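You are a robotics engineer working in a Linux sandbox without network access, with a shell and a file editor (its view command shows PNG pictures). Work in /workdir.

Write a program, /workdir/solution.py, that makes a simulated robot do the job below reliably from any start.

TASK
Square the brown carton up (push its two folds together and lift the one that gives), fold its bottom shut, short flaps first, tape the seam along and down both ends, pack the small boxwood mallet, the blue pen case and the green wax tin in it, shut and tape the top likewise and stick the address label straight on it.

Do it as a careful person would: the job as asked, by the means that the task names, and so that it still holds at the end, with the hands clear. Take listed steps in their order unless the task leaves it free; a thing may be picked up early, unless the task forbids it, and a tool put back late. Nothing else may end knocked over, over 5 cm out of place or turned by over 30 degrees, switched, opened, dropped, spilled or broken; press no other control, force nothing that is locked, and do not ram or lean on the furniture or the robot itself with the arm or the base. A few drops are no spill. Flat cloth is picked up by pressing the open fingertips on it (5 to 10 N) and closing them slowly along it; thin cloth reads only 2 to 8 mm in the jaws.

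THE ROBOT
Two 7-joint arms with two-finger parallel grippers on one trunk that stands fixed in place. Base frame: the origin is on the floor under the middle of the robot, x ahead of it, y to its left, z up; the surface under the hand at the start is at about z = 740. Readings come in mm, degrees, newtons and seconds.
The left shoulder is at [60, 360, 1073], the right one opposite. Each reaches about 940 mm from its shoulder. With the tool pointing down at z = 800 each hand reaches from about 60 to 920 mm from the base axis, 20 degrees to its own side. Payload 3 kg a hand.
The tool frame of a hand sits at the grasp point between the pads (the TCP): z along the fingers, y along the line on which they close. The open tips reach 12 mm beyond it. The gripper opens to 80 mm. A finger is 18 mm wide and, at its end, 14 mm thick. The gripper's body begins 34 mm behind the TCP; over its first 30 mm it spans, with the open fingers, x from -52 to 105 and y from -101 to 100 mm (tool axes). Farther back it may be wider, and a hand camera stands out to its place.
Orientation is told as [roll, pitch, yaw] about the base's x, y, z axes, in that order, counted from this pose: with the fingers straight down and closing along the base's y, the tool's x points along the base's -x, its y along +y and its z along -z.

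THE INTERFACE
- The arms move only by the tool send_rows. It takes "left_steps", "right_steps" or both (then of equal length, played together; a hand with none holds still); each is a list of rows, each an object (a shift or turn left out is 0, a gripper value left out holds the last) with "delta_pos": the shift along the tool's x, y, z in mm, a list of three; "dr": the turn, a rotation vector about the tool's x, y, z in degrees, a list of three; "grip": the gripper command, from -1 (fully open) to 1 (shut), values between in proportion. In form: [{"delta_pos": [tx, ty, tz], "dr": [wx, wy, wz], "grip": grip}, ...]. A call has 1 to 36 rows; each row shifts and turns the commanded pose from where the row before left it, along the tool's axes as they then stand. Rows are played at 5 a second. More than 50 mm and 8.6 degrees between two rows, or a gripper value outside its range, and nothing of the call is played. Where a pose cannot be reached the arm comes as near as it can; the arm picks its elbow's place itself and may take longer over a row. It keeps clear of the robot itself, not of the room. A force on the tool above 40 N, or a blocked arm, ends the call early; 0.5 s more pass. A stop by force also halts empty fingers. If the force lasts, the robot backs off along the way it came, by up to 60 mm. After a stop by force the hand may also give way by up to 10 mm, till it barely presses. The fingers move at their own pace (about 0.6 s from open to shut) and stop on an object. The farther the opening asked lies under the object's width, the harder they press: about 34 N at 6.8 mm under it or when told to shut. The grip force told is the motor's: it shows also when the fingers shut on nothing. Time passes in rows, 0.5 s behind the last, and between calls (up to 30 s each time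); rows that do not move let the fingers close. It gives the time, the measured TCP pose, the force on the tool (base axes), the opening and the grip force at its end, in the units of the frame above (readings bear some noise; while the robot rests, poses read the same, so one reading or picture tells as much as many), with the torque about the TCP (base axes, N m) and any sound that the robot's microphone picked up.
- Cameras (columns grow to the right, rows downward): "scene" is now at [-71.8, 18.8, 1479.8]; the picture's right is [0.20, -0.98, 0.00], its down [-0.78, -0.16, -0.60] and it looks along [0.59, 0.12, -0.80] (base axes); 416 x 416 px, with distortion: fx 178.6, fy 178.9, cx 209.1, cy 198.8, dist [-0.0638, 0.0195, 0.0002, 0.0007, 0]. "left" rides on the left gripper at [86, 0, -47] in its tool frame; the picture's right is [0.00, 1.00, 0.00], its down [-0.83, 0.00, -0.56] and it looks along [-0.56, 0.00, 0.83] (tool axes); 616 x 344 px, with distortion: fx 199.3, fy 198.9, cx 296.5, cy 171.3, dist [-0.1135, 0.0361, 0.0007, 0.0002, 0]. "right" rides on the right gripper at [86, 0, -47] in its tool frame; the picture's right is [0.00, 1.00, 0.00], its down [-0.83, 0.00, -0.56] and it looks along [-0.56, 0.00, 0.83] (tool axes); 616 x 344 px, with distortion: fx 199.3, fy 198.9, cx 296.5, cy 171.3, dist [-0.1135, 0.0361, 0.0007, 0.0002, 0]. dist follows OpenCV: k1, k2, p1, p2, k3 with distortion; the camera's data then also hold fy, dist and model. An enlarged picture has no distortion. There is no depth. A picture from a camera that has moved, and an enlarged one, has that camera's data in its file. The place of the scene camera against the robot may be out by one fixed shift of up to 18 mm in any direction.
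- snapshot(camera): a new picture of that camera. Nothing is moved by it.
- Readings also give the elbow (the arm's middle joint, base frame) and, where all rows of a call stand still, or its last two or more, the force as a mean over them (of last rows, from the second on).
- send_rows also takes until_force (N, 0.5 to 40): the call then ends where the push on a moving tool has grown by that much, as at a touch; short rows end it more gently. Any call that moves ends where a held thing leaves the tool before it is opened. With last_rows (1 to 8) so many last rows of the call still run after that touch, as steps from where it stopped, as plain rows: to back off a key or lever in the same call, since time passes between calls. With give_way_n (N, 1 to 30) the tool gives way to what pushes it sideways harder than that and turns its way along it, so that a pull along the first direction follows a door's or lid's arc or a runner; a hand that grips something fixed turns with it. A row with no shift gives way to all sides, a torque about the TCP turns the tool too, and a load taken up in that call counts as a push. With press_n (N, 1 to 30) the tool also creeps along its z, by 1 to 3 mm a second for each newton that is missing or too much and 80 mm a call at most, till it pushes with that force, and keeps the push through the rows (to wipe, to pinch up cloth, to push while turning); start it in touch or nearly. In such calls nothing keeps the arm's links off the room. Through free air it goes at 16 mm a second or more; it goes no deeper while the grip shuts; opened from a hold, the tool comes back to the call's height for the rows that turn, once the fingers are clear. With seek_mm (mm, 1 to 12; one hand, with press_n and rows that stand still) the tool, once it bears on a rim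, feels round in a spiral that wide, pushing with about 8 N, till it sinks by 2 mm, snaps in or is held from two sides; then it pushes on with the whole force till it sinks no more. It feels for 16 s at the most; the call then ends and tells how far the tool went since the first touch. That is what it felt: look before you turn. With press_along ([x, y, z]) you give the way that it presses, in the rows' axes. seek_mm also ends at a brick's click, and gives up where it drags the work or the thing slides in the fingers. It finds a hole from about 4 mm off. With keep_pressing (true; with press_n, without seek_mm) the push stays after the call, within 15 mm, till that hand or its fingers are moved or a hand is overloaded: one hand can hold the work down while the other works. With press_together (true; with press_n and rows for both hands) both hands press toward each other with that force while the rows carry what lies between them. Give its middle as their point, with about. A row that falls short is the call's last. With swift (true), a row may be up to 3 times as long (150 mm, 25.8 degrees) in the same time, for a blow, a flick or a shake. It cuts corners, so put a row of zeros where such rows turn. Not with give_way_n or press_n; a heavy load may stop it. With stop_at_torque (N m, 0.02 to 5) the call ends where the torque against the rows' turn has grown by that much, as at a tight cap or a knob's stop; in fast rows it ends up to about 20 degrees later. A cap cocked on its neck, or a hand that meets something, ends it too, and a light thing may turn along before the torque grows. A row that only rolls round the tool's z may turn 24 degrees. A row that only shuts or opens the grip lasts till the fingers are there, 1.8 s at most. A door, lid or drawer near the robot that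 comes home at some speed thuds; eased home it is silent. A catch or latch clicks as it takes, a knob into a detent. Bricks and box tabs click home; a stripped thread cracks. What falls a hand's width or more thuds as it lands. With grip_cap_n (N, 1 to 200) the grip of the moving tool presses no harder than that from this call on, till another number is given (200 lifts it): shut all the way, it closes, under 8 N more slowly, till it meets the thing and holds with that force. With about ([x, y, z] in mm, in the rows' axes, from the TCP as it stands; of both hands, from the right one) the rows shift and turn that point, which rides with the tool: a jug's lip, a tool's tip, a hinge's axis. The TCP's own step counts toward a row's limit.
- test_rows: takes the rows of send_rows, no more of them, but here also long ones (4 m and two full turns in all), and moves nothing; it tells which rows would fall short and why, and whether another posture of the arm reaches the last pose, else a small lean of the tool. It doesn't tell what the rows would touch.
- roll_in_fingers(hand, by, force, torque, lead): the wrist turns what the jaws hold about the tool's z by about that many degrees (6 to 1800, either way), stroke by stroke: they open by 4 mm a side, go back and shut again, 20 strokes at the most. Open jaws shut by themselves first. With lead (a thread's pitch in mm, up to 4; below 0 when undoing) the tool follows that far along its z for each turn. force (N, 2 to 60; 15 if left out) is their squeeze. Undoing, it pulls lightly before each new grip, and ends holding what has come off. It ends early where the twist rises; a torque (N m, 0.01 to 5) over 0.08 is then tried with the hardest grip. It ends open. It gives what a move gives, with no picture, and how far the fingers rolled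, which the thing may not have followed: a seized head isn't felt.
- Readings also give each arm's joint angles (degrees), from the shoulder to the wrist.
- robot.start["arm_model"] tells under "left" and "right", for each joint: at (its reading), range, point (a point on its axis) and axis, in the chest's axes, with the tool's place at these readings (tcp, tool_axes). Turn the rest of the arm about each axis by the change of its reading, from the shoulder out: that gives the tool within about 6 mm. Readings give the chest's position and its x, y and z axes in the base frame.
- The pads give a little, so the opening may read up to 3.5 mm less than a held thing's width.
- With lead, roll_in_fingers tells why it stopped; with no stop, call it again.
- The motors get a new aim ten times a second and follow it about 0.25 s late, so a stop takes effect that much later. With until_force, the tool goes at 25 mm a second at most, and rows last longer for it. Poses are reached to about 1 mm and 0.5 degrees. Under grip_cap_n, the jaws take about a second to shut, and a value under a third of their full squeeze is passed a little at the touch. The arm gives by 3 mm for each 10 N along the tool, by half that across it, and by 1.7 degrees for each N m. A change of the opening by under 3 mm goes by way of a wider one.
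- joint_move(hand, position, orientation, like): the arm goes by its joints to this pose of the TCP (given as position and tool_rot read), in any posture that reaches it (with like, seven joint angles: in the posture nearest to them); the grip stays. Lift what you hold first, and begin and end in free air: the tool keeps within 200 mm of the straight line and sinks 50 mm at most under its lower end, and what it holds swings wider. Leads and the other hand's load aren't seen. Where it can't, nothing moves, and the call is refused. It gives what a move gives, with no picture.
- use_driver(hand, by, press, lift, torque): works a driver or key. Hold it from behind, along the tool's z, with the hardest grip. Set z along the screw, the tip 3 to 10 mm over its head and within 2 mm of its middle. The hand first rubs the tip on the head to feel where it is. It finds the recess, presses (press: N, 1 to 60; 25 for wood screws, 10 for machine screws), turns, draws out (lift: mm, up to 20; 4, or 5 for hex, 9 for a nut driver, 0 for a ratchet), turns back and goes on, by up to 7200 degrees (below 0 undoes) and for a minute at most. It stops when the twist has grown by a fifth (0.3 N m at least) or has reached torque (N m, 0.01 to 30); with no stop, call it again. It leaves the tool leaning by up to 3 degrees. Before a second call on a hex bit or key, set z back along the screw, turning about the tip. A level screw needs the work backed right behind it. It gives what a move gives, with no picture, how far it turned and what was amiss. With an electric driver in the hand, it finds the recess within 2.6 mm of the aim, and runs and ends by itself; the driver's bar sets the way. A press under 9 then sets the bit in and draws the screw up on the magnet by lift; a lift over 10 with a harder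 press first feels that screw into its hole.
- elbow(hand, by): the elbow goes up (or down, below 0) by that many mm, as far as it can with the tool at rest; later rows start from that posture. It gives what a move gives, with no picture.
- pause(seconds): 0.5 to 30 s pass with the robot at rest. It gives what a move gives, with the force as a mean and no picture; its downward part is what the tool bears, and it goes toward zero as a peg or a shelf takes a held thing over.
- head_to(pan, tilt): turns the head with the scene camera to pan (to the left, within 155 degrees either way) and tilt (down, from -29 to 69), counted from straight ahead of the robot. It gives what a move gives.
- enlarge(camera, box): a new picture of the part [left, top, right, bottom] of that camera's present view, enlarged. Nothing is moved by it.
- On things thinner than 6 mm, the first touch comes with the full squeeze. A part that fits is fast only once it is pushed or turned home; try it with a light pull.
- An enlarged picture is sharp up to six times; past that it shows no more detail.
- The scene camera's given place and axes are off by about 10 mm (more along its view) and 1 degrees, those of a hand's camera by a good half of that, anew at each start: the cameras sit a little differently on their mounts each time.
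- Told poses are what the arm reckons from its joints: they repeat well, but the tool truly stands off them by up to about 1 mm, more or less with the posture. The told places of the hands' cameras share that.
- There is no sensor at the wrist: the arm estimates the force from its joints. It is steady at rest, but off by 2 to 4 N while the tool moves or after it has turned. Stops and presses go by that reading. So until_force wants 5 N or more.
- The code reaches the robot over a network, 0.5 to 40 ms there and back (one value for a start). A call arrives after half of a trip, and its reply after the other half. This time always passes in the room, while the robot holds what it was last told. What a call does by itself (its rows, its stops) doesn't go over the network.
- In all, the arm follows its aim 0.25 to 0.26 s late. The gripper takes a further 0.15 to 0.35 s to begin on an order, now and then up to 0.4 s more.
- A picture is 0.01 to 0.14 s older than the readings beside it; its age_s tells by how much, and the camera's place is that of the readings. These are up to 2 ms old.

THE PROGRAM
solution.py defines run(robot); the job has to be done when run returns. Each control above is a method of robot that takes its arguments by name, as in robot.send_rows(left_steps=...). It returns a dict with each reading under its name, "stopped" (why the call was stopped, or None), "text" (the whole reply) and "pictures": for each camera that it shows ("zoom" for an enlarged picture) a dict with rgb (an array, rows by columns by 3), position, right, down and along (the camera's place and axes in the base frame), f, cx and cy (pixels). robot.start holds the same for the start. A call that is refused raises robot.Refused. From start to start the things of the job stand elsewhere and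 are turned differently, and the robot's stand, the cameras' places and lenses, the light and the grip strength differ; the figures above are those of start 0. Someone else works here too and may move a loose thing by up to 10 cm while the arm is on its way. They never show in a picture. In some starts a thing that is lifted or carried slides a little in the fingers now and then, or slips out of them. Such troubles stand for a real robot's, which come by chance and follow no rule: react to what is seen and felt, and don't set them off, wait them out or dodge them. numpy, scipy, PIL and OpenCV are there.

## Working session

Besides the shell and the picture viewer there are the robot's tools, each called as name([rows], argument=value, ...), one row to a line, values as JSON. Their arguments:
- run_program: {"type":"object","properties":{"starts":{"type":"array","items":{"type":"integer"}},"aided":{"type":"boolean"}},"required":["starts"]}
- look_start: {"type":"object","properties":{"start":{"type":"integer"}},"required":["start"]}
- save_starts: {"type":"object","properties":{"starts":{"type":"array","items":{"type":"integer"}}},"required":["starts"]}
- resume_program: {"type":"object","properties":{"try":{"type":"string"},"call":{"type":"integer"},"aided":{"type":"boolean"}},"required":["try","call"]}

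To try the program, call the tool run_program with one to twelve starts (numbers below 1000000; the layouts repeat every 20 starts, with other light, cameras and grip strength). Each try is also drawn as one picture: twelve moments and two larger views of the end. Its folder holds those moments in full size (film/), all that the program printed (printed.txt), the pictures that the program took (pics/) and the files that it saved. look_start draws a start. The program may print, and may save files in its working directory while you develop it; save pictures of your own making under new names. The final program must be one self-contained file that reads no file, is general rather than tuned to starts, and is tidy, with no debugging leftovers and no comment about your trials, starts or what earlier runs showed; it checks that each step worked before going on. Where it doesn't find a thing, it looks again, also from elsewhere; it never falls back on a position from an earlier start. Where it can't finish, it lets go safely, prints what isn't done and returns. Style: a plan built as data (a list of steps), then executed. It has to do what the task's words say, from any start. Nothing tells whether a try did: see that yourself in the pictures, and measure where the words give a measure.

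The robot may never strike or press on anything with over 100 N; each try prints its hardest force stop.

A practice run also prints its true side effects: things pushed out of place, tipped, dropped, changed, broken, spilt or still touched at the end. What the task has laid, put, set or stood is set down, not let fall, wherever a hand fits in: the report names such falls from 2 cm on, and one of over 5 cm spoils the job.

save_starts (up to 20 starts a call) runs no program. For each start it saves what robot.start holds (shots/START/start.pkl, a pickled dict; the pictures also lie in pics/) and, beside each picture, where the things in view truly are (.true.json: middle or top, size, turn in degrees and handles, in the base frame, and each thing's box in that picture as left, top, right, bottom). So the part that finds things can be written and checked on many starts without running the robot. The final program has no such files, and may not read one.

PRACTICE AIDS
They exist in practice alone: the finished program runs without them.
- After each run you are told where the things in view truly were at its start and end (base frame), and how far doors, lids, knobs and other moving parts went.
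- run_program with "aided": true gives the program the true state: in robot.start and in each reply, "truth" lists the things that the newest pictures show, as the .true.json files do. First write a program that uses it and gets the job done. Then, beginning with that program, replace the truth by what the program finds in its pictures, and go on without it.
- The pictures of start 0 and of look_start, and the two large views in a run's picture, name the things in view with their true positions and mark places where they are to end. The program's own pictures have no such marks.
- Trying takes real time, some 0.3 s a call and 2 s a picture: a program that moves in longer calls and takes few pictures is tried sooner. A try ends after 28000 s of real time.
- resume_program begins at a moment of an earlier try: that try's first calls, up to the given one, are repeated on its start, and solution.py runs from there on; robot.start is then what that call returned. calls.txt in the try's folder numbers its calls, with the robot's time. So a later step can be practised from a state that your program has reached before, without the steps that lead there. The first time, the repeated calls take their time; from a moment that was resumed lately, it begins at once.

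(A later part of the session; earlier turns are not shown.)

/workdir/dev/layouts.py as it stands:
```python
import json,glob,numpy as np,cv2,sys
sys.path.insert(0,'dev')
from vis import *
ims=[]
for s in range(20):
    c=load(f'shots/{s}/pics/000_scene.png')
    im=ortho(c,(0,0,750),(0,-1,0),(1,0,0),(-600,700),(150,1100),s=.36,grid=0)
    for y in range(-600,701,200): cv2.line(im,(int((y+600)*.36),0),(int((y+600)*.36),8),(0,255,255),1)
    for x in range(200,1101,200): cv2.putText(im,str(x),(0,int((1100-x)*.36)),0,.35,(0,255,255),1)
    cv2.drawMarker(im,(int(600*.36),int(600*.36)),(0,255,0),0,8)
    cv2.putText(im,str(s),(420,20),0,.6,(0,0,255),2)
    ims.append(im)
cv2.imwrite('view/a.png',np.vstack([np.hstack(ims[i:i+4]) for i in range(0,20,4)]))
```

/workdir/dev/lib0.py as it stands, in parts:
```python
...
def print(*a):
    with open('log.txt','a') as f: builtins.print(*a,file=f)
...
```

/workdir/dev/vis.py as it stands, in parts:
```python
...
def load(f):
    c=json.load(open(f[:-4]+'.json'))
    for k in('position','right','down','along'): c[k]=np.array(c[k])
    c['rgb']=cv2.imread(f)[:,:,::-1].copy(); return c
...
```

View /workdir/view/m.png

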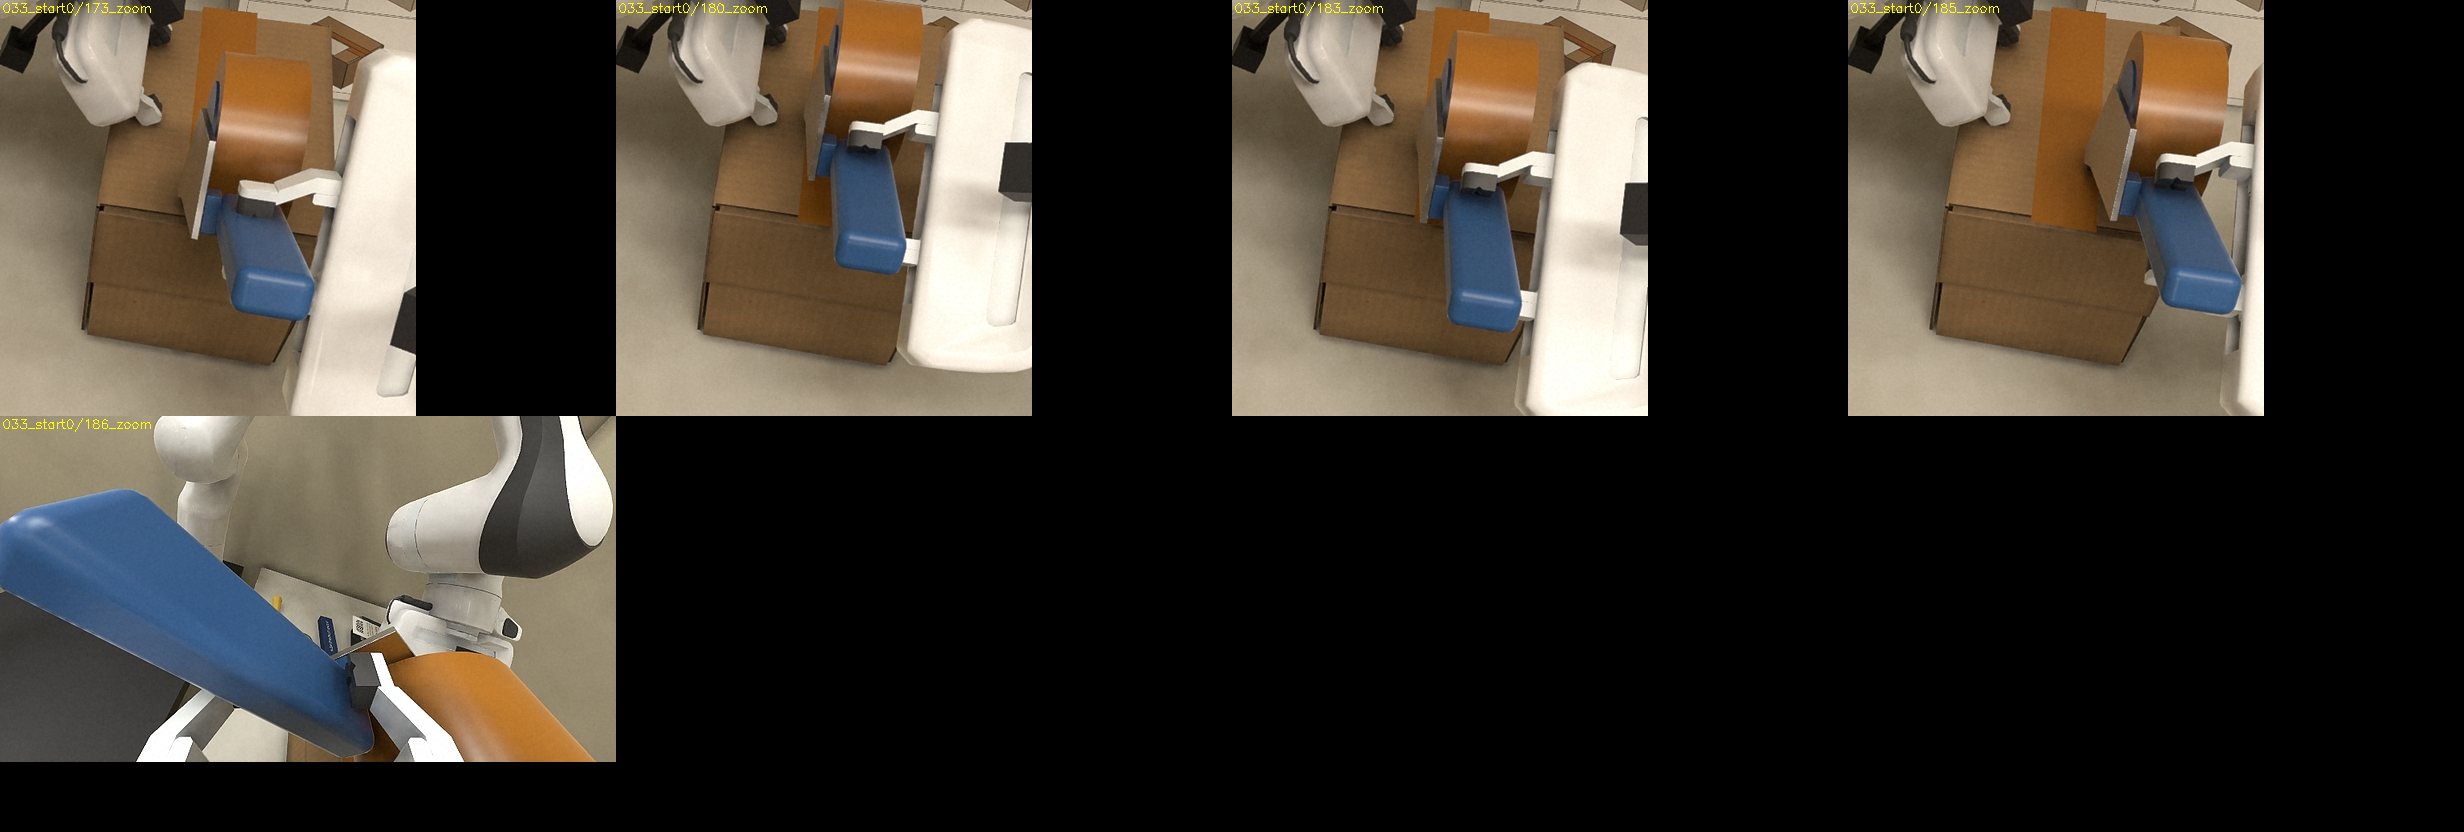

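```bash
cd /workdir; cat > /tmp/a.py <<'E'
import json,glob,numpy as np
for s in range(20):
    T={}
    for f in glob.glob(f'shots/{s}/pics/*.true.json'):
        for t in json.load(open(f))['things']: T[t['name']]=t
    o=f'{s:2d} '
    for k,n in(('leaflet','LF'),('blue tape gun','gun'),('label feeder','fd'),('small boxwood mallet','ma'),('blue pen case','pen'),('green wax tin','tin'),('brown carton','C')):
        t=T.get(k); o+=f"{n}({t['centre'][0]:.0f},{t['centre'][1]:.0f},{t['yaw']:.0f}) " if t else n+'- '
    print(o)
print(T['leaflet']); print([k for k in T])
E
python3 /tmp/a.py; python3 dev/layouts.py
```

```text
 0 LF- gun- fd(596,235,-90) ma(299,252,0) pen(463,255,-88) tin(385,210,-90) C(410,-5,-90) 
 1 LF- gun(710,-427,10) fd- ma(490,254,-1) pen(696,211,-95) tin(611,173,-71) C(558,-3,-95) 
 2 LF(800,-191,-85) gun- fd(574,280,-105) ma(290,345,-12) pen(497,493,-22) tin(430,313,-117) C(374,96,-85) 
 3 LF- gun- fd(670,280,-107) ma(374,316,25) pen(525,264,113) tin(652,94,-110) C(399,3,-65) 
 4 LF- gun- fd(801,287,-102) ma(491,283,-1) pen(682,275,-80) tin(583,259,130) C- 
 5 LF- gun- fd(767,204,-77) ma(375,287,3) pen(613,202,44) tin(481,262,55) C(561,-48,-106) 
 6 LF- gun(611,-395,7) fd(763,164,-108) ma(385,246,5) pen(628,242,-80) tin(520,198,-81) C(533,-31,-25) 
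 7 LF- gun(512,-326,17) fd(707,219,-101) ma(348,286,3) pen(566,340,-82) tin(541,202,66) C(377,20,-73) 
 8 LF- gun- fd(635,304,-120) ma(289,274,-11) pen(469,288,-85) tin(395,316,95) C- 
 9 LF- gun- fd- ma(493,267,9) pen(651,303,-86) tin(608,169,84) C(556,-30,-75) 
10 LF- gun(660,-397,22) fd- ma(481,267,6) pen(679,175,-178) tin(629,290,8) C- 
11 LF(782,-177,-85) gun- fd(587,287,-108) ma(282,280,-1) pen(441,261,-120) tin(628,94,176) C(417,-1,-81) 
12 LF- gun- fd(707,280,-112) ma(377,236,-4) pen(574,365,-95) tin(484,268,-110) C- 
13 LF- gun- fd(596,235,-90) ma(299,252,0) pen(440,347,157) tin(459,177,18) C(410,-5,-90) 
14 LF- gun(619,-416,10) fd- ma(499,253,0) pen(633,305,-24) tin(627,183,-28) C(610,-5,-90) 
15 LF(736,-277,-90) gun- fd(616,334,-86) ma(314,295,-3) pen(496,273,-108) tin(397,250,-85) C(455,51,-98) 
16 LF(874,-378,-82) gun(559,-390,12) fd(746,213,-89) ma(403,283,1) pen(633,259,-95) tin(624,107,-59) C(410,-16,-82) 
17 LF(780,-256,-94) gun(478,-395,19) fd(647,153,-113) ma(275,289,-2) pen(525,211,-97) tin(372,253,128) C(373,-42,-76) 
18 LF- gun- fd(682,320,-95) ma(358,316,-1) pen(516,366,171) tin(466,282,22) C(395,67,-69) 
19 LF(857,-205,-93) gun- fd(722,108,-89) ma(388,268,6) pen(602,282,-88) tin(509,263,42) C(520,6,-72) 
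{'name': 'leaflet', 'centre': [857.0, -205.0, 873.0], 'size': [420.0, 193.0, 265.0], 'yaw': -93.0, 'tilt': 0, 'foot_top_z': [740.0, 1005.0], 'box': [-95, 178, 197, 337]}
['brown carton', 'small boxwood mallet', 'brown carton inside', 'blue pen case', 'green wax tin', 'address label', 'brown carton back top flap', 'brown carton back wall', 'leaflet', 'brown carton front top flap', 'brown carton back bottom flap', 'brown carton left top flap', 'label feeder', 'brown carton left wall', 'brown carton front bottom flap', 'brown carton left bottom flap']
```

View /workdir/view/a.png

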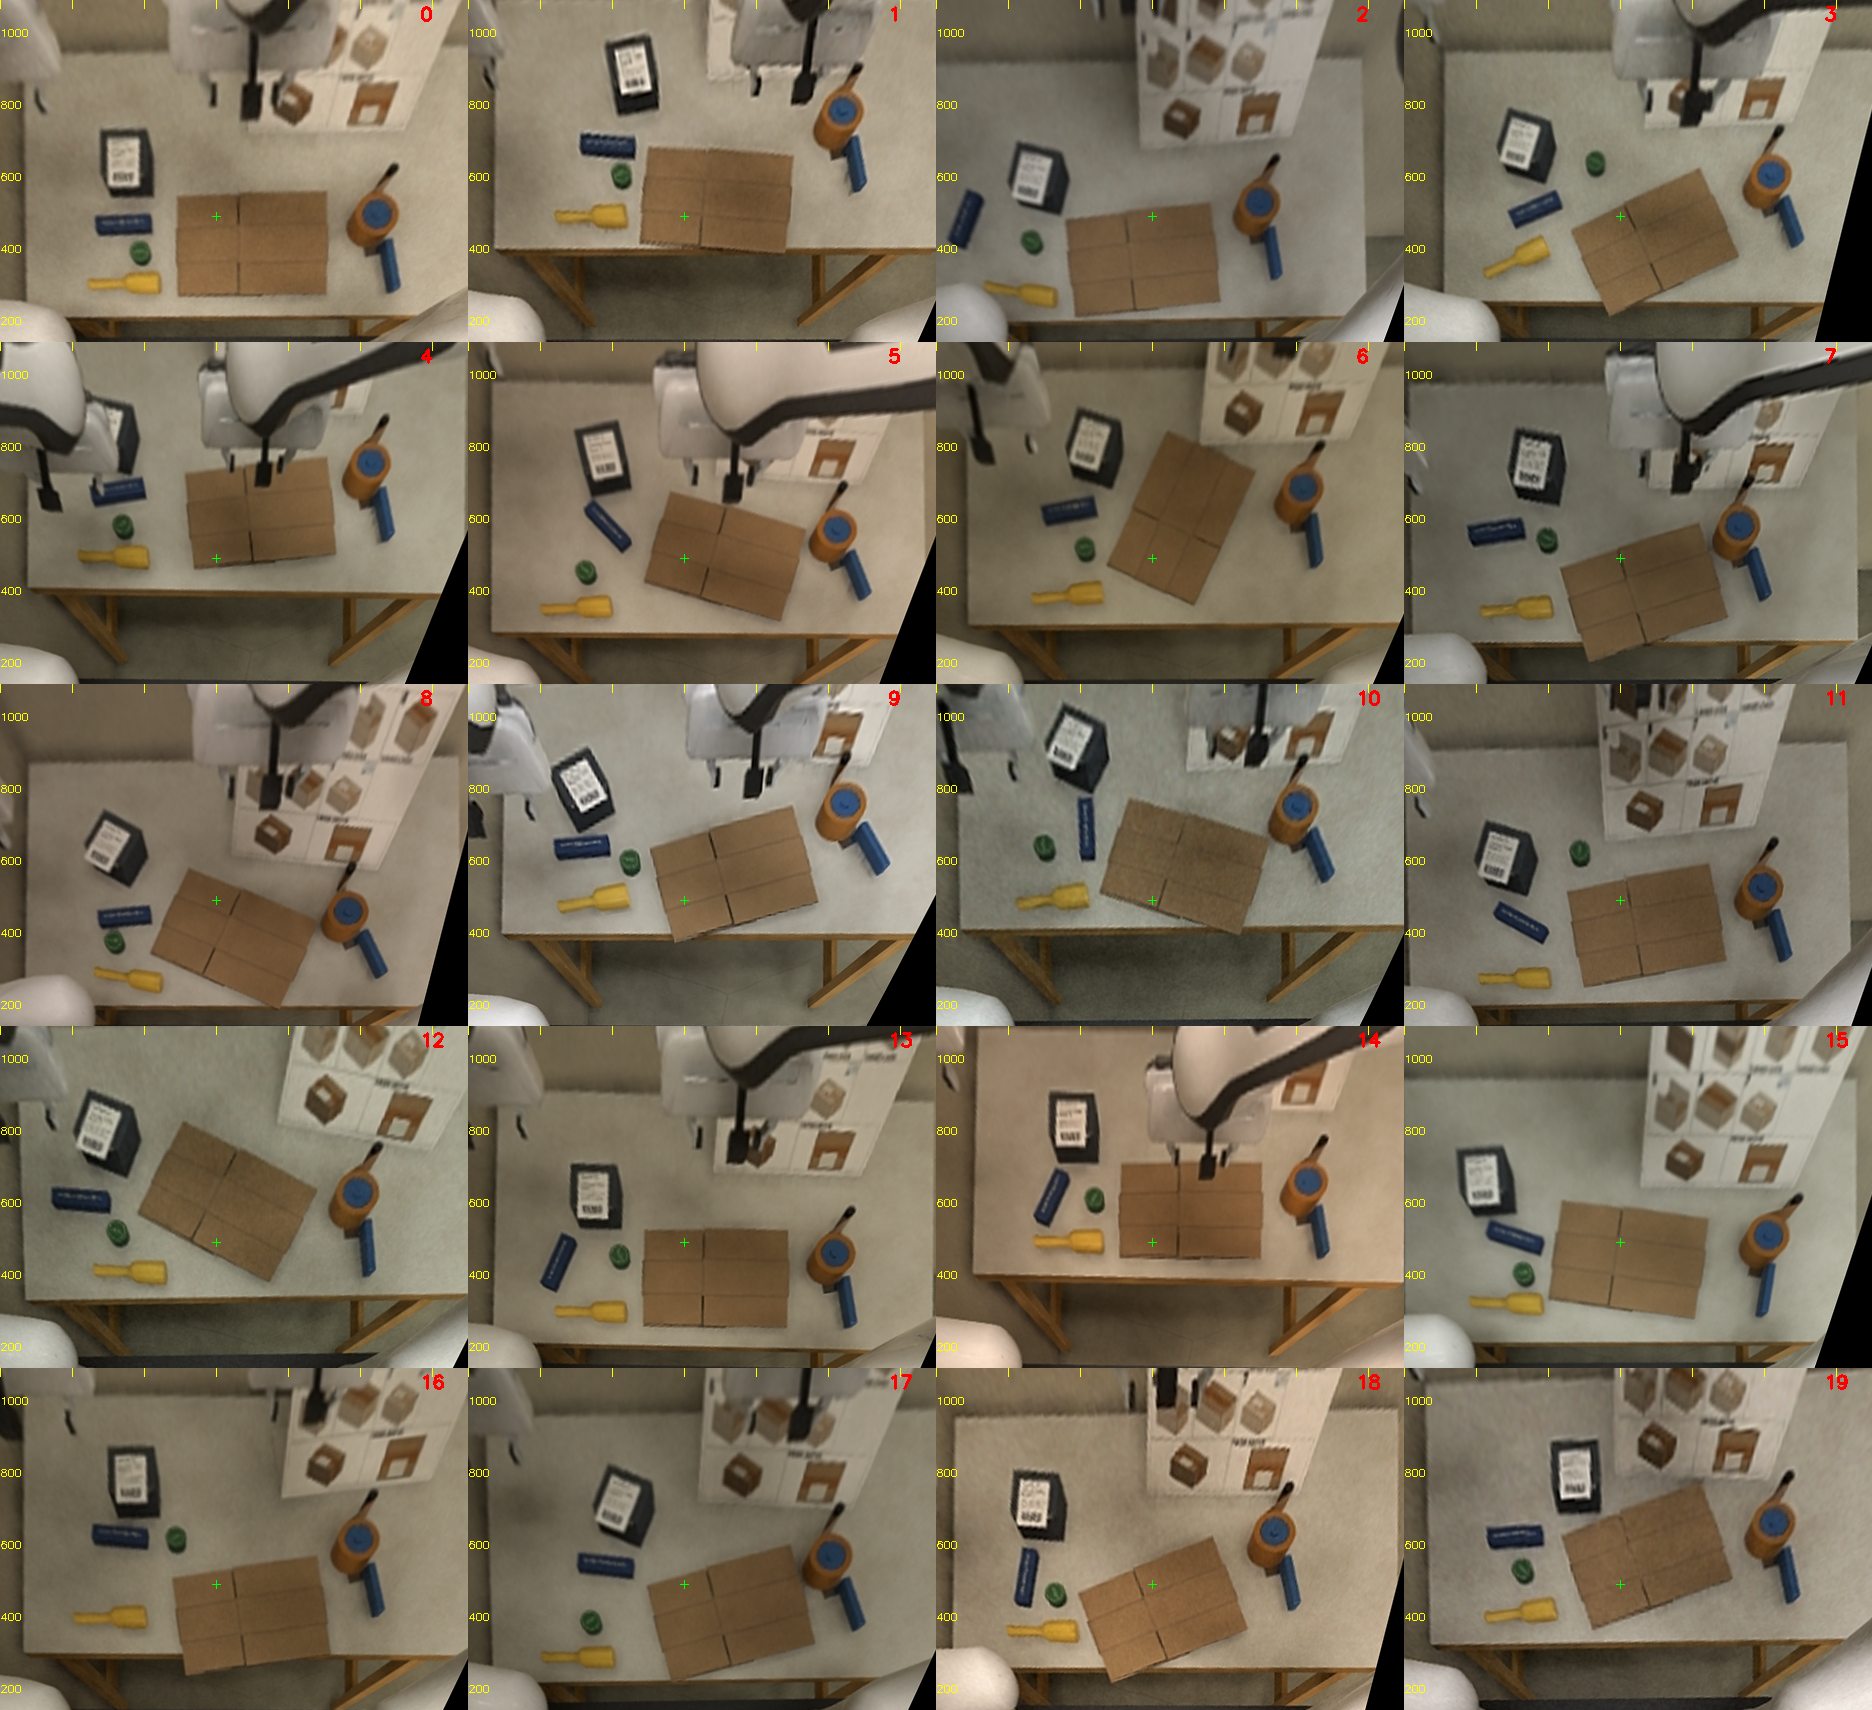

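```bash
cd /workdir
for r in 014 024 025 026 028; do echo "=== $r"; sed -n '/^def run/,$p' runs/${r}_start0/solution.py; done; cut -c1-200 runs/024_start0/log.txt
```

```text
=== 014
def run(robot):
    b=Bot(robot)
    RL=rpy(0,0,-90); RR=rpy(0,0,90)
    b.go(left=(V(410,130,850),RL,-.5),right=(V(410,-312,850),RR,-.5))
    b.go(left=(V(410,130,753),RL),right=(V(410,-312,753.5),RR),step=20)
    b.by('right',(0,25,0),step=2,until_force=6); st(b,'touch')
    b.cmd['left']=b.pose('left')
    pl=V(410,b.cmd['left'][0][1],753); pr=V(410,b.cmd['right'][0][1],753.5); s=V(0,9,0); m=V(80,0,0)
    b.go(left=(pl-s/4,RL),right=(pr+s/4,RR),step=3)
    pl+=m; pr+=m
    b.go(left=(pl-s/4,RL),right=(pr+s/4,RR),step=20); st(b,'mv')
    b.go(left=(pl-s,RL),right=(pr+s,RR),step=2); st(b,'sq')
    def sq(th): return s*np.interp(th,[4,12,30],[1,.4,.1])
    def fold(th):
        t=np.radians(th); back=max(0,43-56/np.tan(t),43-94/np.tan(t))
        return (pr+V(0,170-170*np.cos(t)-3*np.sin(t)-back,170*np.sin(t)-6-np.interp(th,[8,60],[0,5]))+sq(th),RR)
    for A in([2.5,3,3.5,4,5,6],[7,8,10,12,14,17,20],range(23,70,3),range(71,101,3)):
        path(b,right=[fold(t) for t in A],left=[(pl-sq(t),RL) for t in A]); st(b,A[-1])
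    b.call('pause',seconds=1); st(b); b.call('pause',seconds=20); st(b); J(b)
    path(b,right=[(fold(t)[0]+V(0,-5,0),RR) for t in range(95,40,-4)]); st(b)
    b.go(left=(pl+V(0,10,60),RL),right=(b.cmd['right'][0]+V(0,-50,10),RR)); st(b)
    b.go(left=(V(480,300,1050),RL),right=(V(400,-250,1000),RR)); st(b)
    T=truth(b); c=V(*T['back bottom flap']['pivot']); h=c[2]-740; yg=(c[1]+T['inside']['top'][1])/2; xp=c[0]+51+136
    def Gp(psi): t=np.radians(psi); return V(xp-262*np.cos(t)+h*np.sin(t),yg,740+262*np.sin(t)+h*np.cos(t))
    R=rot((0,1,0),-45)@RR
    b.go(right=(Gp(0)+V(-30,0,-15)-R[:,1]*40-R[:,2]*30,R,-1)); st(b); J(b)
    b.go(right=(Gp(0)+V(-30,0,-15)-R[:,1]*40,R),step=15)
    b.go(right=(Gp(0)+V(-5,0,-15)-R[:,1]*40,R),step=10); st(b,'hook'); J(b)
    path(b,right=[(Gp(a)-R[:,1]*np.interp(a,[10,45],[40,6]),R,np.interp(a,[10,45],[-1,.7])) for a in range(0,46,3)]); st(b)
    b.go(right=(Gp(45),R,1)); st(b,'pinch')
    b.call('snapshot',camera='scene')
    path(b,right=[(Gp(a)+V(-(a-45)*3,0,min(10,a-45)),rot((0,1,0),a-90)@RR) for a in range(48,91,3)]); st(b); J(b)
    b.by('right',(0,0,-10),step=3); st(b)
    truth(b,full=True)
=== 024
def run(robot):
    b=Bot(robot); RL=rpy(0,0,-90); RR=rpy(0,0,90); Z=V(0,0,1); Y=V(0,1,0)
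    truth(b); HL=V(490,123,742); HR=HL-240*Y
    def PR(th,off=0):
        t=np.radians(th); F=HR+170*V(0,-np.cos(t),np.sin(t)); tau=np.interp(th,[92,117],[0,25]); Q=rot((1,0,0),-tau)
        tb=np.radians(min(th,94)); back=0
        n=-Y if th<90 else V(0,-np.sin(t),-np.cos(t))
        side=min(n@Q@V(0,9,z) for z in(-12,34)); top=min((Q@p)[2] for p in(V(0,10,34),V(0,20,35),V(0,52,44)))
        dz=np.interp(th,[80,92,108,115],[37,-2.5,-2.5,0])
        d=np.linalg.solve([n[1:],[0,1]],[2-side+off,1.75-top+dz+off])
        return F+V(0,*d)+Y*(np.interp(th,[97,135],[0,10])-back),Q@RR,-.5
    def PL(th):
        t=np.radians(th); up=np.interp(th,[56,72],[0,32])
        return HL+V(0,11+max(0,43-(56+up)/np.tan(t),43-(94+up)/np.tan(t))+np.interp(th,[45,60],[-1,3]),12+up),RL,-.5
    b.cmd['left']=(V(490,131,753),RL); b.cmd['right']=(V(490,-285,804),RR)
    for A in(range(20,51,3),range(53,72,3),[74,77]+list(range(80,91)),[91,92,93,94,94,94]):
        r=path(b,right=[PR(t) for t in A],left=[PL(t) for t in A]); st(b,A[-1])
        if r['stopped']: return
    b.by('left',(0,10,0)); b.by('left',(0,10,60)); b.by('left',(0,150,150)); st(b)
    for A in([96,98,100],[102,104,106,108,110],[112,114,116,118,120],[122,124,126,128,130],[132,134,135],[136],[137]):
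        r=path(b,right=[PR(t) for t in list(A)+[A[-1]]*3]); st(b,A[-1])
        if r['stopped']: return
    szoom(b,(490,-100,850),50)
    b.call('pause',seconds=20); st(b); ft(b)
    path(b,right=[PR(t,np.interp(t,[100,135],[7,0])) for t in range(133,92,-3)]); st(b)
    b.by('right',(0,-40,10),step=10); b.by('right',(0,-10,70))
    b.go(left=(V(480,300,1050),RL),right=(V(400,-250,1000),RR)); st(b)
    T=truth(b); c=V(*T['back bottom flap']['pivot']); h=c[2]-740; yg=c[1]; xp=c[0]+51+136
    if h<160: return
    def Gp(psi): t=np.radians(psi); return V(xp-262*np.cos(t)+h*np.sin(t),yg,740+262*np.sin(t)+h*np.cos(t))
    R=rot((0,1,0),-45)@RR
    b.go(right=(Gp(0)+V(-30,0,-15)-R[:,1]*40-R[:,2]*30,R,-1)); st(b); J(b)
    b.go(right=(Gp(0)+V(-30,0,-15)-R[:,1]*40,R),step=15)
    b.go(right=(Gp(0)+V(-5,0,-15)-R[:,1]*40,R),step=10); st(b,'hook'); J(b)
    path(b,right=[(Gp(a)-R[:,1]*np.interp(a,[10,45],[40,6]),R,np.interp(a,[10,45],[-1,.7])) for a in range(0,46,3)]); st(b)
    b.go(right=(Gp(45),R,1)); st(b,'pinch')
    path(b,right=[(Gp(a)+V(-(a-45)*4.5,0,min(10,a-45)),rot((0,1,0),a-90)@RR) for a in range(48,91,3)]); st(b); J(b)
    p=b.cmd['right'][0]; C0=p-V(85,0,0); C1=V(500,-60,p[2])
    path(b,right=[(C0+(C1-C0)*a/90+rot(Z,-a)@V(85,0,0),rot(Z,-a)@RR) for a in range(5,91,5)]); st(b)
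    b.by('right',(0,0,-8),step=3); st(b); J(b)
    T=truth(b); szoom(b,(500,-60,900),50)
    print({k:v['pivot'] for k,v in T.items() if 'bottom' in k})
=== 025
def run(robot):
    b=Bot(robot); Z=V(0,0,1); Y=V(0,1,0); X=V(1,0,0)
    b.go(right=b.cmd['right']+(.3,)); b.by('right',(0,0,70)); b.go(right=(V(500,-230,1050),rpy(0,0,90),-.5),left=(V(500,120,1050),rpy(0,0,-90),-.5))
    T=truth(b); print({k:v['pivot'] for k,v in T.items() if 'bottom' in k})
    C=V(*T['inside']['top']); C[2]=927; print(C,T['inside']['yaw'])
    def hand(sg,ph,off=0,tau=30,r=50):
        f=np.radians(ph); o=sg*Y; H=C+85*o; d=Z*np.cos(f)-o*np.sin(f); n=Z*np.sin(f)+o*np.cos(f)
        R=rot(X,-sg*tau)@rpy(0,0,-90*sg)
        a,c=R@V(-9,0,12),R@V(9,0,12)
        p=H+r*d-a if n@a<=n@c else H+(r-18)*d-c
        return p+n*(1.75+off),R,-.5
    def both(A,off=0): r=path(b,left=[hand(1,a,off) for a in A],right=[hand(-1,a,off) for a in A]); st(b,A[-1]); return r
    b.go(left=hand(1,0,20),right=hand(-1,0,20)); b.call('pause',seconds=1); st(b); J(b)
    for A in([0,0,3,6],[10,15,20],[25,30,35,40,45],[50,55,60,65,70],[75,80,85,90]): both(A+A[-1:]*3)
    J(b); szoom(b,C,60)
    both(list(range(85,39,-5)),5); both([35,30,25],10)
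    for i in range(2): b.call('pause',seconds=5); st(b)
    both(list(range(30,91,5))); b.call('pause',seconds=30); st(b)
    both(list(range(85,39,-5)),5); both([35,30,25],10)
    for i in range(2): b.call('pause',seconds=5); st(b)
    both(list(range(30,91,5))); b.by('left',(0,100,100))
    b.go(right=hand(-1,90,0,0,40))
    for A in([95,100,105,110],[115,120,125,130],[135,140,145,150]):
        r=path(b,right=[hand(-1,a,0,0,45) for a in A+A[-1:]*3],until_force=10); st(b,A[-1])
        if r['stopped']: break
    b.call('pause',seconds=5); szoom(b,C,60)
    b.by('right',(0,15,50),step=8); b.by('right',(0,0,60)); st(b); b.call('pause',seconds=5); st(b)
=== 026
def run(robot):
    b=Bot(robot); Z=V(0,0,1); Y=V(0,1,0); X=V(1,0,0)
    T=truth(b); C=V(492,-58,927)
    def hand(o,H,ph,off=0,tau=30,r=50,side=1,g=-.5):
        f=np.radians(ph); d=Z*np.cos(f)-o*np.sin(f); n=side*(Z*np.sin(f)+o*np.cos(f))
        R=rot(np.cross(Z,o),tau)@frame(-Z,x=o)
        a,c,e=R@V(-9*side,0,12),R@V(9*side,0,12),R@V(-9*side,0,12-(85-r))
        k=np.argmin([n@a,n@c,n@e])
        p=H+[r*d-a,(r-18)*d-c,85*d-e][k]
        return p+n*(1.75+off),R,g
    def both(A,o,w,dz=0,**k):
        r=path(b,left=[hand(o,C+w*o+dz*Z,a,**k) for a in A],right=[hand(-o,C-w*o+dz*Z,a,**k) for a in A]); st(b,A[-1]); return r
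    def up(t,h): return (t[0]+Z*h,)+t[1:]
    k=dict(tau=20,r=65,side=-1)
    l,r=hand(Y,C+87*Y,0,10,**k),hand(-Y,C-87*Y,0,10,**k)
    b.go(left=up(l,50),right=up(r,50)); b.go(left=l,right=r); b.call('pause',seconds=1); st(b); J(b)
    for A in([0,-3,-6,-10,-15,-20],[-25,-30,-35,-40,-45],[-50,-55,-60,-65,-70,-75,-80]): both(A+A[-1:]*3,Y,87,**k)
    both(list(range(-75,-30,-5)),Y,87,off=4,**k)
    b.go(left=up(b.cmd['left'],70),right=up(b.cmd['right'],70)); st(b)
    szoom(b,C,60)
    k=dict(tau=25,r=60)
    l,r=hand(-X,C-122*X-4*Z,0,15,**k),hand(X,C+122*X-4*Z,0,15,**k)
    b.go(left=up(l,80),right=up(r,80)); b.go(left=l,right=r); b.call('pause',seconds=1); st(b); J(b)
    for A in([0,0,3,6],[10,15,20],[25,30,35,40,45],[50,55,60,65,70],[75,80,85,90]): both(A+A[-1:]*3,-X,122,-4,**k)
    J(b); szoom(b,C,60)
    path(b,right=[hand(X,C+122*X-4*Z,a,4,**k) for a in range(85,40,-5)]); b.by('right',(0,0,100)); b.go(right=(V(550,-300,1080),rpy(0,0,90))); st(b)
    b.go(left=hand(-X,C-122*X-4*Z,90,tau=0,r=60))
    for A in([95,100],[105,110],[115,120],[125,130]):
        r=path(b,left=[hand(-X,C-122*X-4*Z,a,tau=0,r=60) for a in A+A[-1:]*3],until_force=10); st(b,A[-1])
        if r['stopped']: break
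    b.call('pause',seconds=5); st(b); szoom(b,C,60)
    b.by('left',(0,0,50),step=8); b.by('left',(-10,0,60)); st(b); b.call('pause',seconds=5); st(b)
=== 028
def run(robot):
    b=Bot(robot); Z=V(0,0,1); Y=V(0,1,0); X=V(1,0,0)
    T=truth(b); C=V(492,-58.5,927)
    def hand(o,H,ph,off=0,tau=30,r=50,side=1,g=-.5):
        f=np.radians(ph); d=Z*np.cos(f)-o*np.sin(f); n=side*(Z*np.sin(f)+o*np.cos(f))
        R=rot(np.cross(Z,o),tau)@frame(-Z,x=o)
        a,c,e=R@V(-9*side,0,12),R@V(9*side,0,12),R@V(-9*side,0,12-(85-r))
        k=np.argmin([n@a,n@c,n@e])
        p=H+[r*d-a,(r-18)*d-c,85*d-e][k]
        return p+n*(1.75+off),R,g
    def both(A,o,w,dz=0,**k):
        r=path(b,left=[hand(o,C+w*o+dz*Z,a,**k) for a in A],right=[hand(-o,C-w*o+dz*Z,a,**k) for a in A]); st(b,A[-1]); return r
    def up(t,h): return (t[0]+Z*h,)+t[1:]
    k=dict(tau=20,r=65,side=-1)
    both([-85,-90,-95,-98,-98,-98,-98,-98],Y,87,**k)
    both(list(range(-95,-45,5)),Y,87,off=4,**k)
    b.go(left=up(b.cmd['left'],70),right=up(b.cmd['right'],70)); st(b)
    k=dict(tau=15,r=62)
    l,r=hand(-X,C-122*X-4*Z,0,15,**k),hand(X,C+122*X-4*Z,0,15,**k)
    b.go(left=up(l,60),right=up(r,60)); b.go(left=l,right=r); J(b)
    both(list(range(0,111,5))+[110]*3,-X,122,-4,**k); b.call('pause',seconds=15); J(b)
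    both(list(range(105,54,-5)),-X,122,-4,off=4,**k)
    b.go(left=up(b.cmd['left'],70),right=up(b.cmd['right'],70))
    k=dict(tau=38,r=65); RL=rpy(0,0,-90)
    b.go(left=(C+V(0,30,90),RL,-1),right=up(hand(-Y,C-87*Y,-53,15,**k),80)); st(b)
    b.go(left=(C+V(0,30,45),RL),right=hand(-Y,C-87*Y,-53,15,**k)); b.go(left=(C+V(0,30,-4),RL),step=8); st(b); J(b)
    szoom(b,C,60)
    for A in(range(-53,-20,5),range(-20,1,5),range(5,21,5),range(25,46,5)):
        path(b,right=[hand(-Y,C-87*Y,a,**k) for a in list(A)+[A[-1]]*3]); st(b,A[-1])
    szoom(b,C,60)
    b.go(left=(C+V(0,45,90),RL,-.5),step=15); st(b)
    b.go(left=up(hand(Y,C+87*Y,-53,15,**k),80)); b.go(left=hand(Y,C+87*Y,-53,15,**k)); J(b)
    for A in(range(-53,1,5),range(5,46,5)):
        path(b,left=[hand(Y,C+87*Y,a,**k) for a in list(A)+[A[-1]]*3]); st(b,A[-1])
    for A in(range(50,71,5),range(75,86,5),[88]): both(list(A)+[A[-1]]*3,Y,87,**k)
    szoom(b,C,60); b.call('pause',seconds=10); st(b)
    both(list(range(85,39,-5)),Y,87,off=4,**k)
    b.go(left=(C+V(-50,0,110),rpy(0,0,0),-1),right=(V(450,-330,1050),rpy(0,0,10))); st(b)
    szoom(b,C,60)
    R=rot(Y,-20)@rpy(0,0,0)
    def both2(a,r=57):
        f=np.radians(a); return C+V(-55,0,r*np.cos(f)+1.75*np.sin(f))-R@V(9,0,12),R,max(-1,1-(87-r*np.sin(f))/20)
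    b.go(left=up(both2(55),20))
    for A in(range(55,86,5),[88],[90],[92]):
        path(b,left=[both2(a) for a in list(A)+[A[-1]]*3]); st(b,A[-1])
    szoom(b,C,60); J(b)
 C[492.0, 3.0, 744.0] y-90.0 t1 bb:0.0 bw:163.3 fb:0.3 lb:0.0 lt:0.0 lw:16.7 rb:0.1 rt:-0.0 rw:16.7 
50 t18 l[490,135,753] F[1,1,-5] g60 r[490,-238,878] F[0,-4,1] g60 C[492,3,743] y-90 t0 lw:49.9 rw:49.9 
71 t20 l[490,150,784] F[3,2,-4] g60 r[490,-185,908] F[-2,-3,1] g60 C[492,6,742] y-90 t0 lw:69.8 rw:69.8 
90 t23 l[488,177,788] F[-4,-7,1] g59 r[490,-130,888] F[0,-4,5] g60 C[490,-3,742] y-90 t0 lw:92.3 rw:92.3 
94 t24 l[488,185,788] F[-4,-7,0] g59 r[490,-122,882] F[-1,-8,10] g60 C[490,-3,742] y-90 t0 lw:96.1 rw:96.1 
 t28 l[489,358,996] F[3,-2,-3] g60 r[490,-119,880] F[0,-1,3] g60 C[489,2,742] y-90 t0 lw:95.8 rw:95.8 
100 t29 l[489,358,996] F[2,-2,-3] g60 r[490,-104,879] F[2,1,3] g60 C[489,2,742] y-90 t0 lw:102.4 rw:102.4 
110 t32 l[489,358,996] F[3,-2,-4] g60 r[490,-77,877] F[0,-1,1] g60 C[490,4,742] y-90 t0 lw:112.8 rw:112.8 
120 t34 l[489,358,996] F[2,0,-2] g60 r[489,-49,874] F[0,-2,1] g60 C[489,9,742] y-90 t0 lw:120.9 rw:120.9 
130 t36 l[489,358,996] F[4,-3,-3] g60 r[489,-31,857] F[1,-2,2] g60 C[489,11,742] y-90 t0 lt:3.1 lw:131.0 rw:131.0 
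135 t38 l[489,358,996] F[4,-1,-2] g60 r[490,-25,850] F[-1,-8,10] g60 C[488,11,742] y-91 t0 bt:-3.6 lt:7.0 lw:135.0 rw:135.0 
136 t39 l[489,358,996] F[3,-1,-2] g60 r[491,-25,850] F[-1,-11,14] g60 C[488,12,742] y-91 t0 bt:-3.8 lt:7.2 lw:135.0 rw:135.0 
137 t40 l[489,358,996] F[3,-1,-2] g60 r[491,-25,849] F[-1,-13,18] g60 C[488,13,742] y-91 t0 bt:-4.0 lt:7.4 lw:135.0 rw:135.0 
 t61 l[489,358,996] F[2,-1,-2] g60 r[491,-24,849] F[-1,-11,18] g60 C[488,14,742] y-91 t0 bt:-4.0 lt:7.5 lw:135.0 rw:135.0 
      F [-1.2, -11.1, 17.7] T [-0.13, -0.01, -0.08] gap 59.8 []
 t64 l[489,358,996] F[2,-2,-2] g60 r[490,-125,885] F[-2,1,1] g60 C[487,14,742] y-91 t0 bt:-1.1 lw:94.1 rw:94.1 
 t68 l[479,299,1050] F[3,-1,-4] g60 r[400,-250,1000] F[0,0,0] g60 C[487,14,742] y-91 t0 lt:1.3 lw:94.1 rw:94.1 
 C[487.0, 14.0, 742.0] y-91.0 t0 bb:0.0 bw:85.9 lb:-0.0 lt:1.3 lw:94.1 rb:0.1 rt:0.0 rw:94.1 
 t70 l[479,299,1050] F[2,-2,-2] g60 r[338,27,950] F[-1,0,0] g80 C[487,14,742] y-91 t0 bt:-1.1 lt:1.3 lw:94.1 rw:94.1 
       q l[5,-20,3,143,1,57,-83] e[28,358,1398] r[28,-4,34,147,-75,38,35] e[79,-298,1393]
hook t72 l[479,299,1050] F[2,-2,-3] g60 r[385,26,929] F[-1,2,-2] g80 C[487,14,742] y-91 t0 bt:-1.1 lt:1.3 lw:94.1 rw:94.1 
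       q l[5,-20,3,143,1,57,-83] e[28,358,1398] r[25,4,31,143,-84,38,38] e[124,-283,1384]
 t76 l[479,299,1050] F[2,-1,-3] g60 r[566,27,1054] F[-1,0,-2] g13 C[519,21,840] y-95 t47 bb:-1.4 bt:-1.1 lt:1.3 lw:91.4 rw:91.4 
pinch t77 l[479,299,1050] F[2,-2,-2] g60 r[562,27,1050] F[0,0,0] g3 C[527,20,839] y-92 t45 bt:-1.1 lt:1.3 lw:89.0 rw:89.0 
 t81 l[479,299,1050] F[2,-2,-1] g60 r[595,27,1013] F[0,1,0] g3 C[424,23,882] y-90 t88 bb:-1.3 bt:-1.0 lt:1.3 lw:87.2 rw:87.2 
       q l[5,-20,3,143,1,57,-83] e[28,358,1398] r[12,25,28,96,-13,62,-46] e[246,-281,1330]
 t85 l[479,299,1050] F[2,-2,-3] g60 r[499,-145,1013] F[1,1,1] g3 C[498,27,882] y-180 t88 bb:-1.4 bt:-1.0 lt:1.3 lw:86.6 rw:86.6 
 t86 l[479,299,1050] F[2,-1,-4] g60 r[500,-145,1008] F[-2,0,8] g3 C[499,28,882] y-180 t90 bt:-1.0 lt:1.3 lw:86.9 rw:86.9 
       q l[5,-20,3,143,1,57,-83] e[28,358,1398] r[7,-6,19,135,2,50,24] e[102,-328,1395]
 C[499.0, 28.0, 882.0] y-180.0 t90 bb:0.2 bt:-1.0 bw:93.1 fb:0.5 lb:-0.0 lt:1.3 lw:86.9 rb:0.1 rt:0.0 rw:86.9 
{'back bottom flap': [492.0, -145.0, 932.0], 'left bottom flap': [618.0, -58.0, 923.0], 'right bottom flap': [374.0, -58.0, 934.0], 'front bottom flap': [501.0, 28.0, 932.0]}
```

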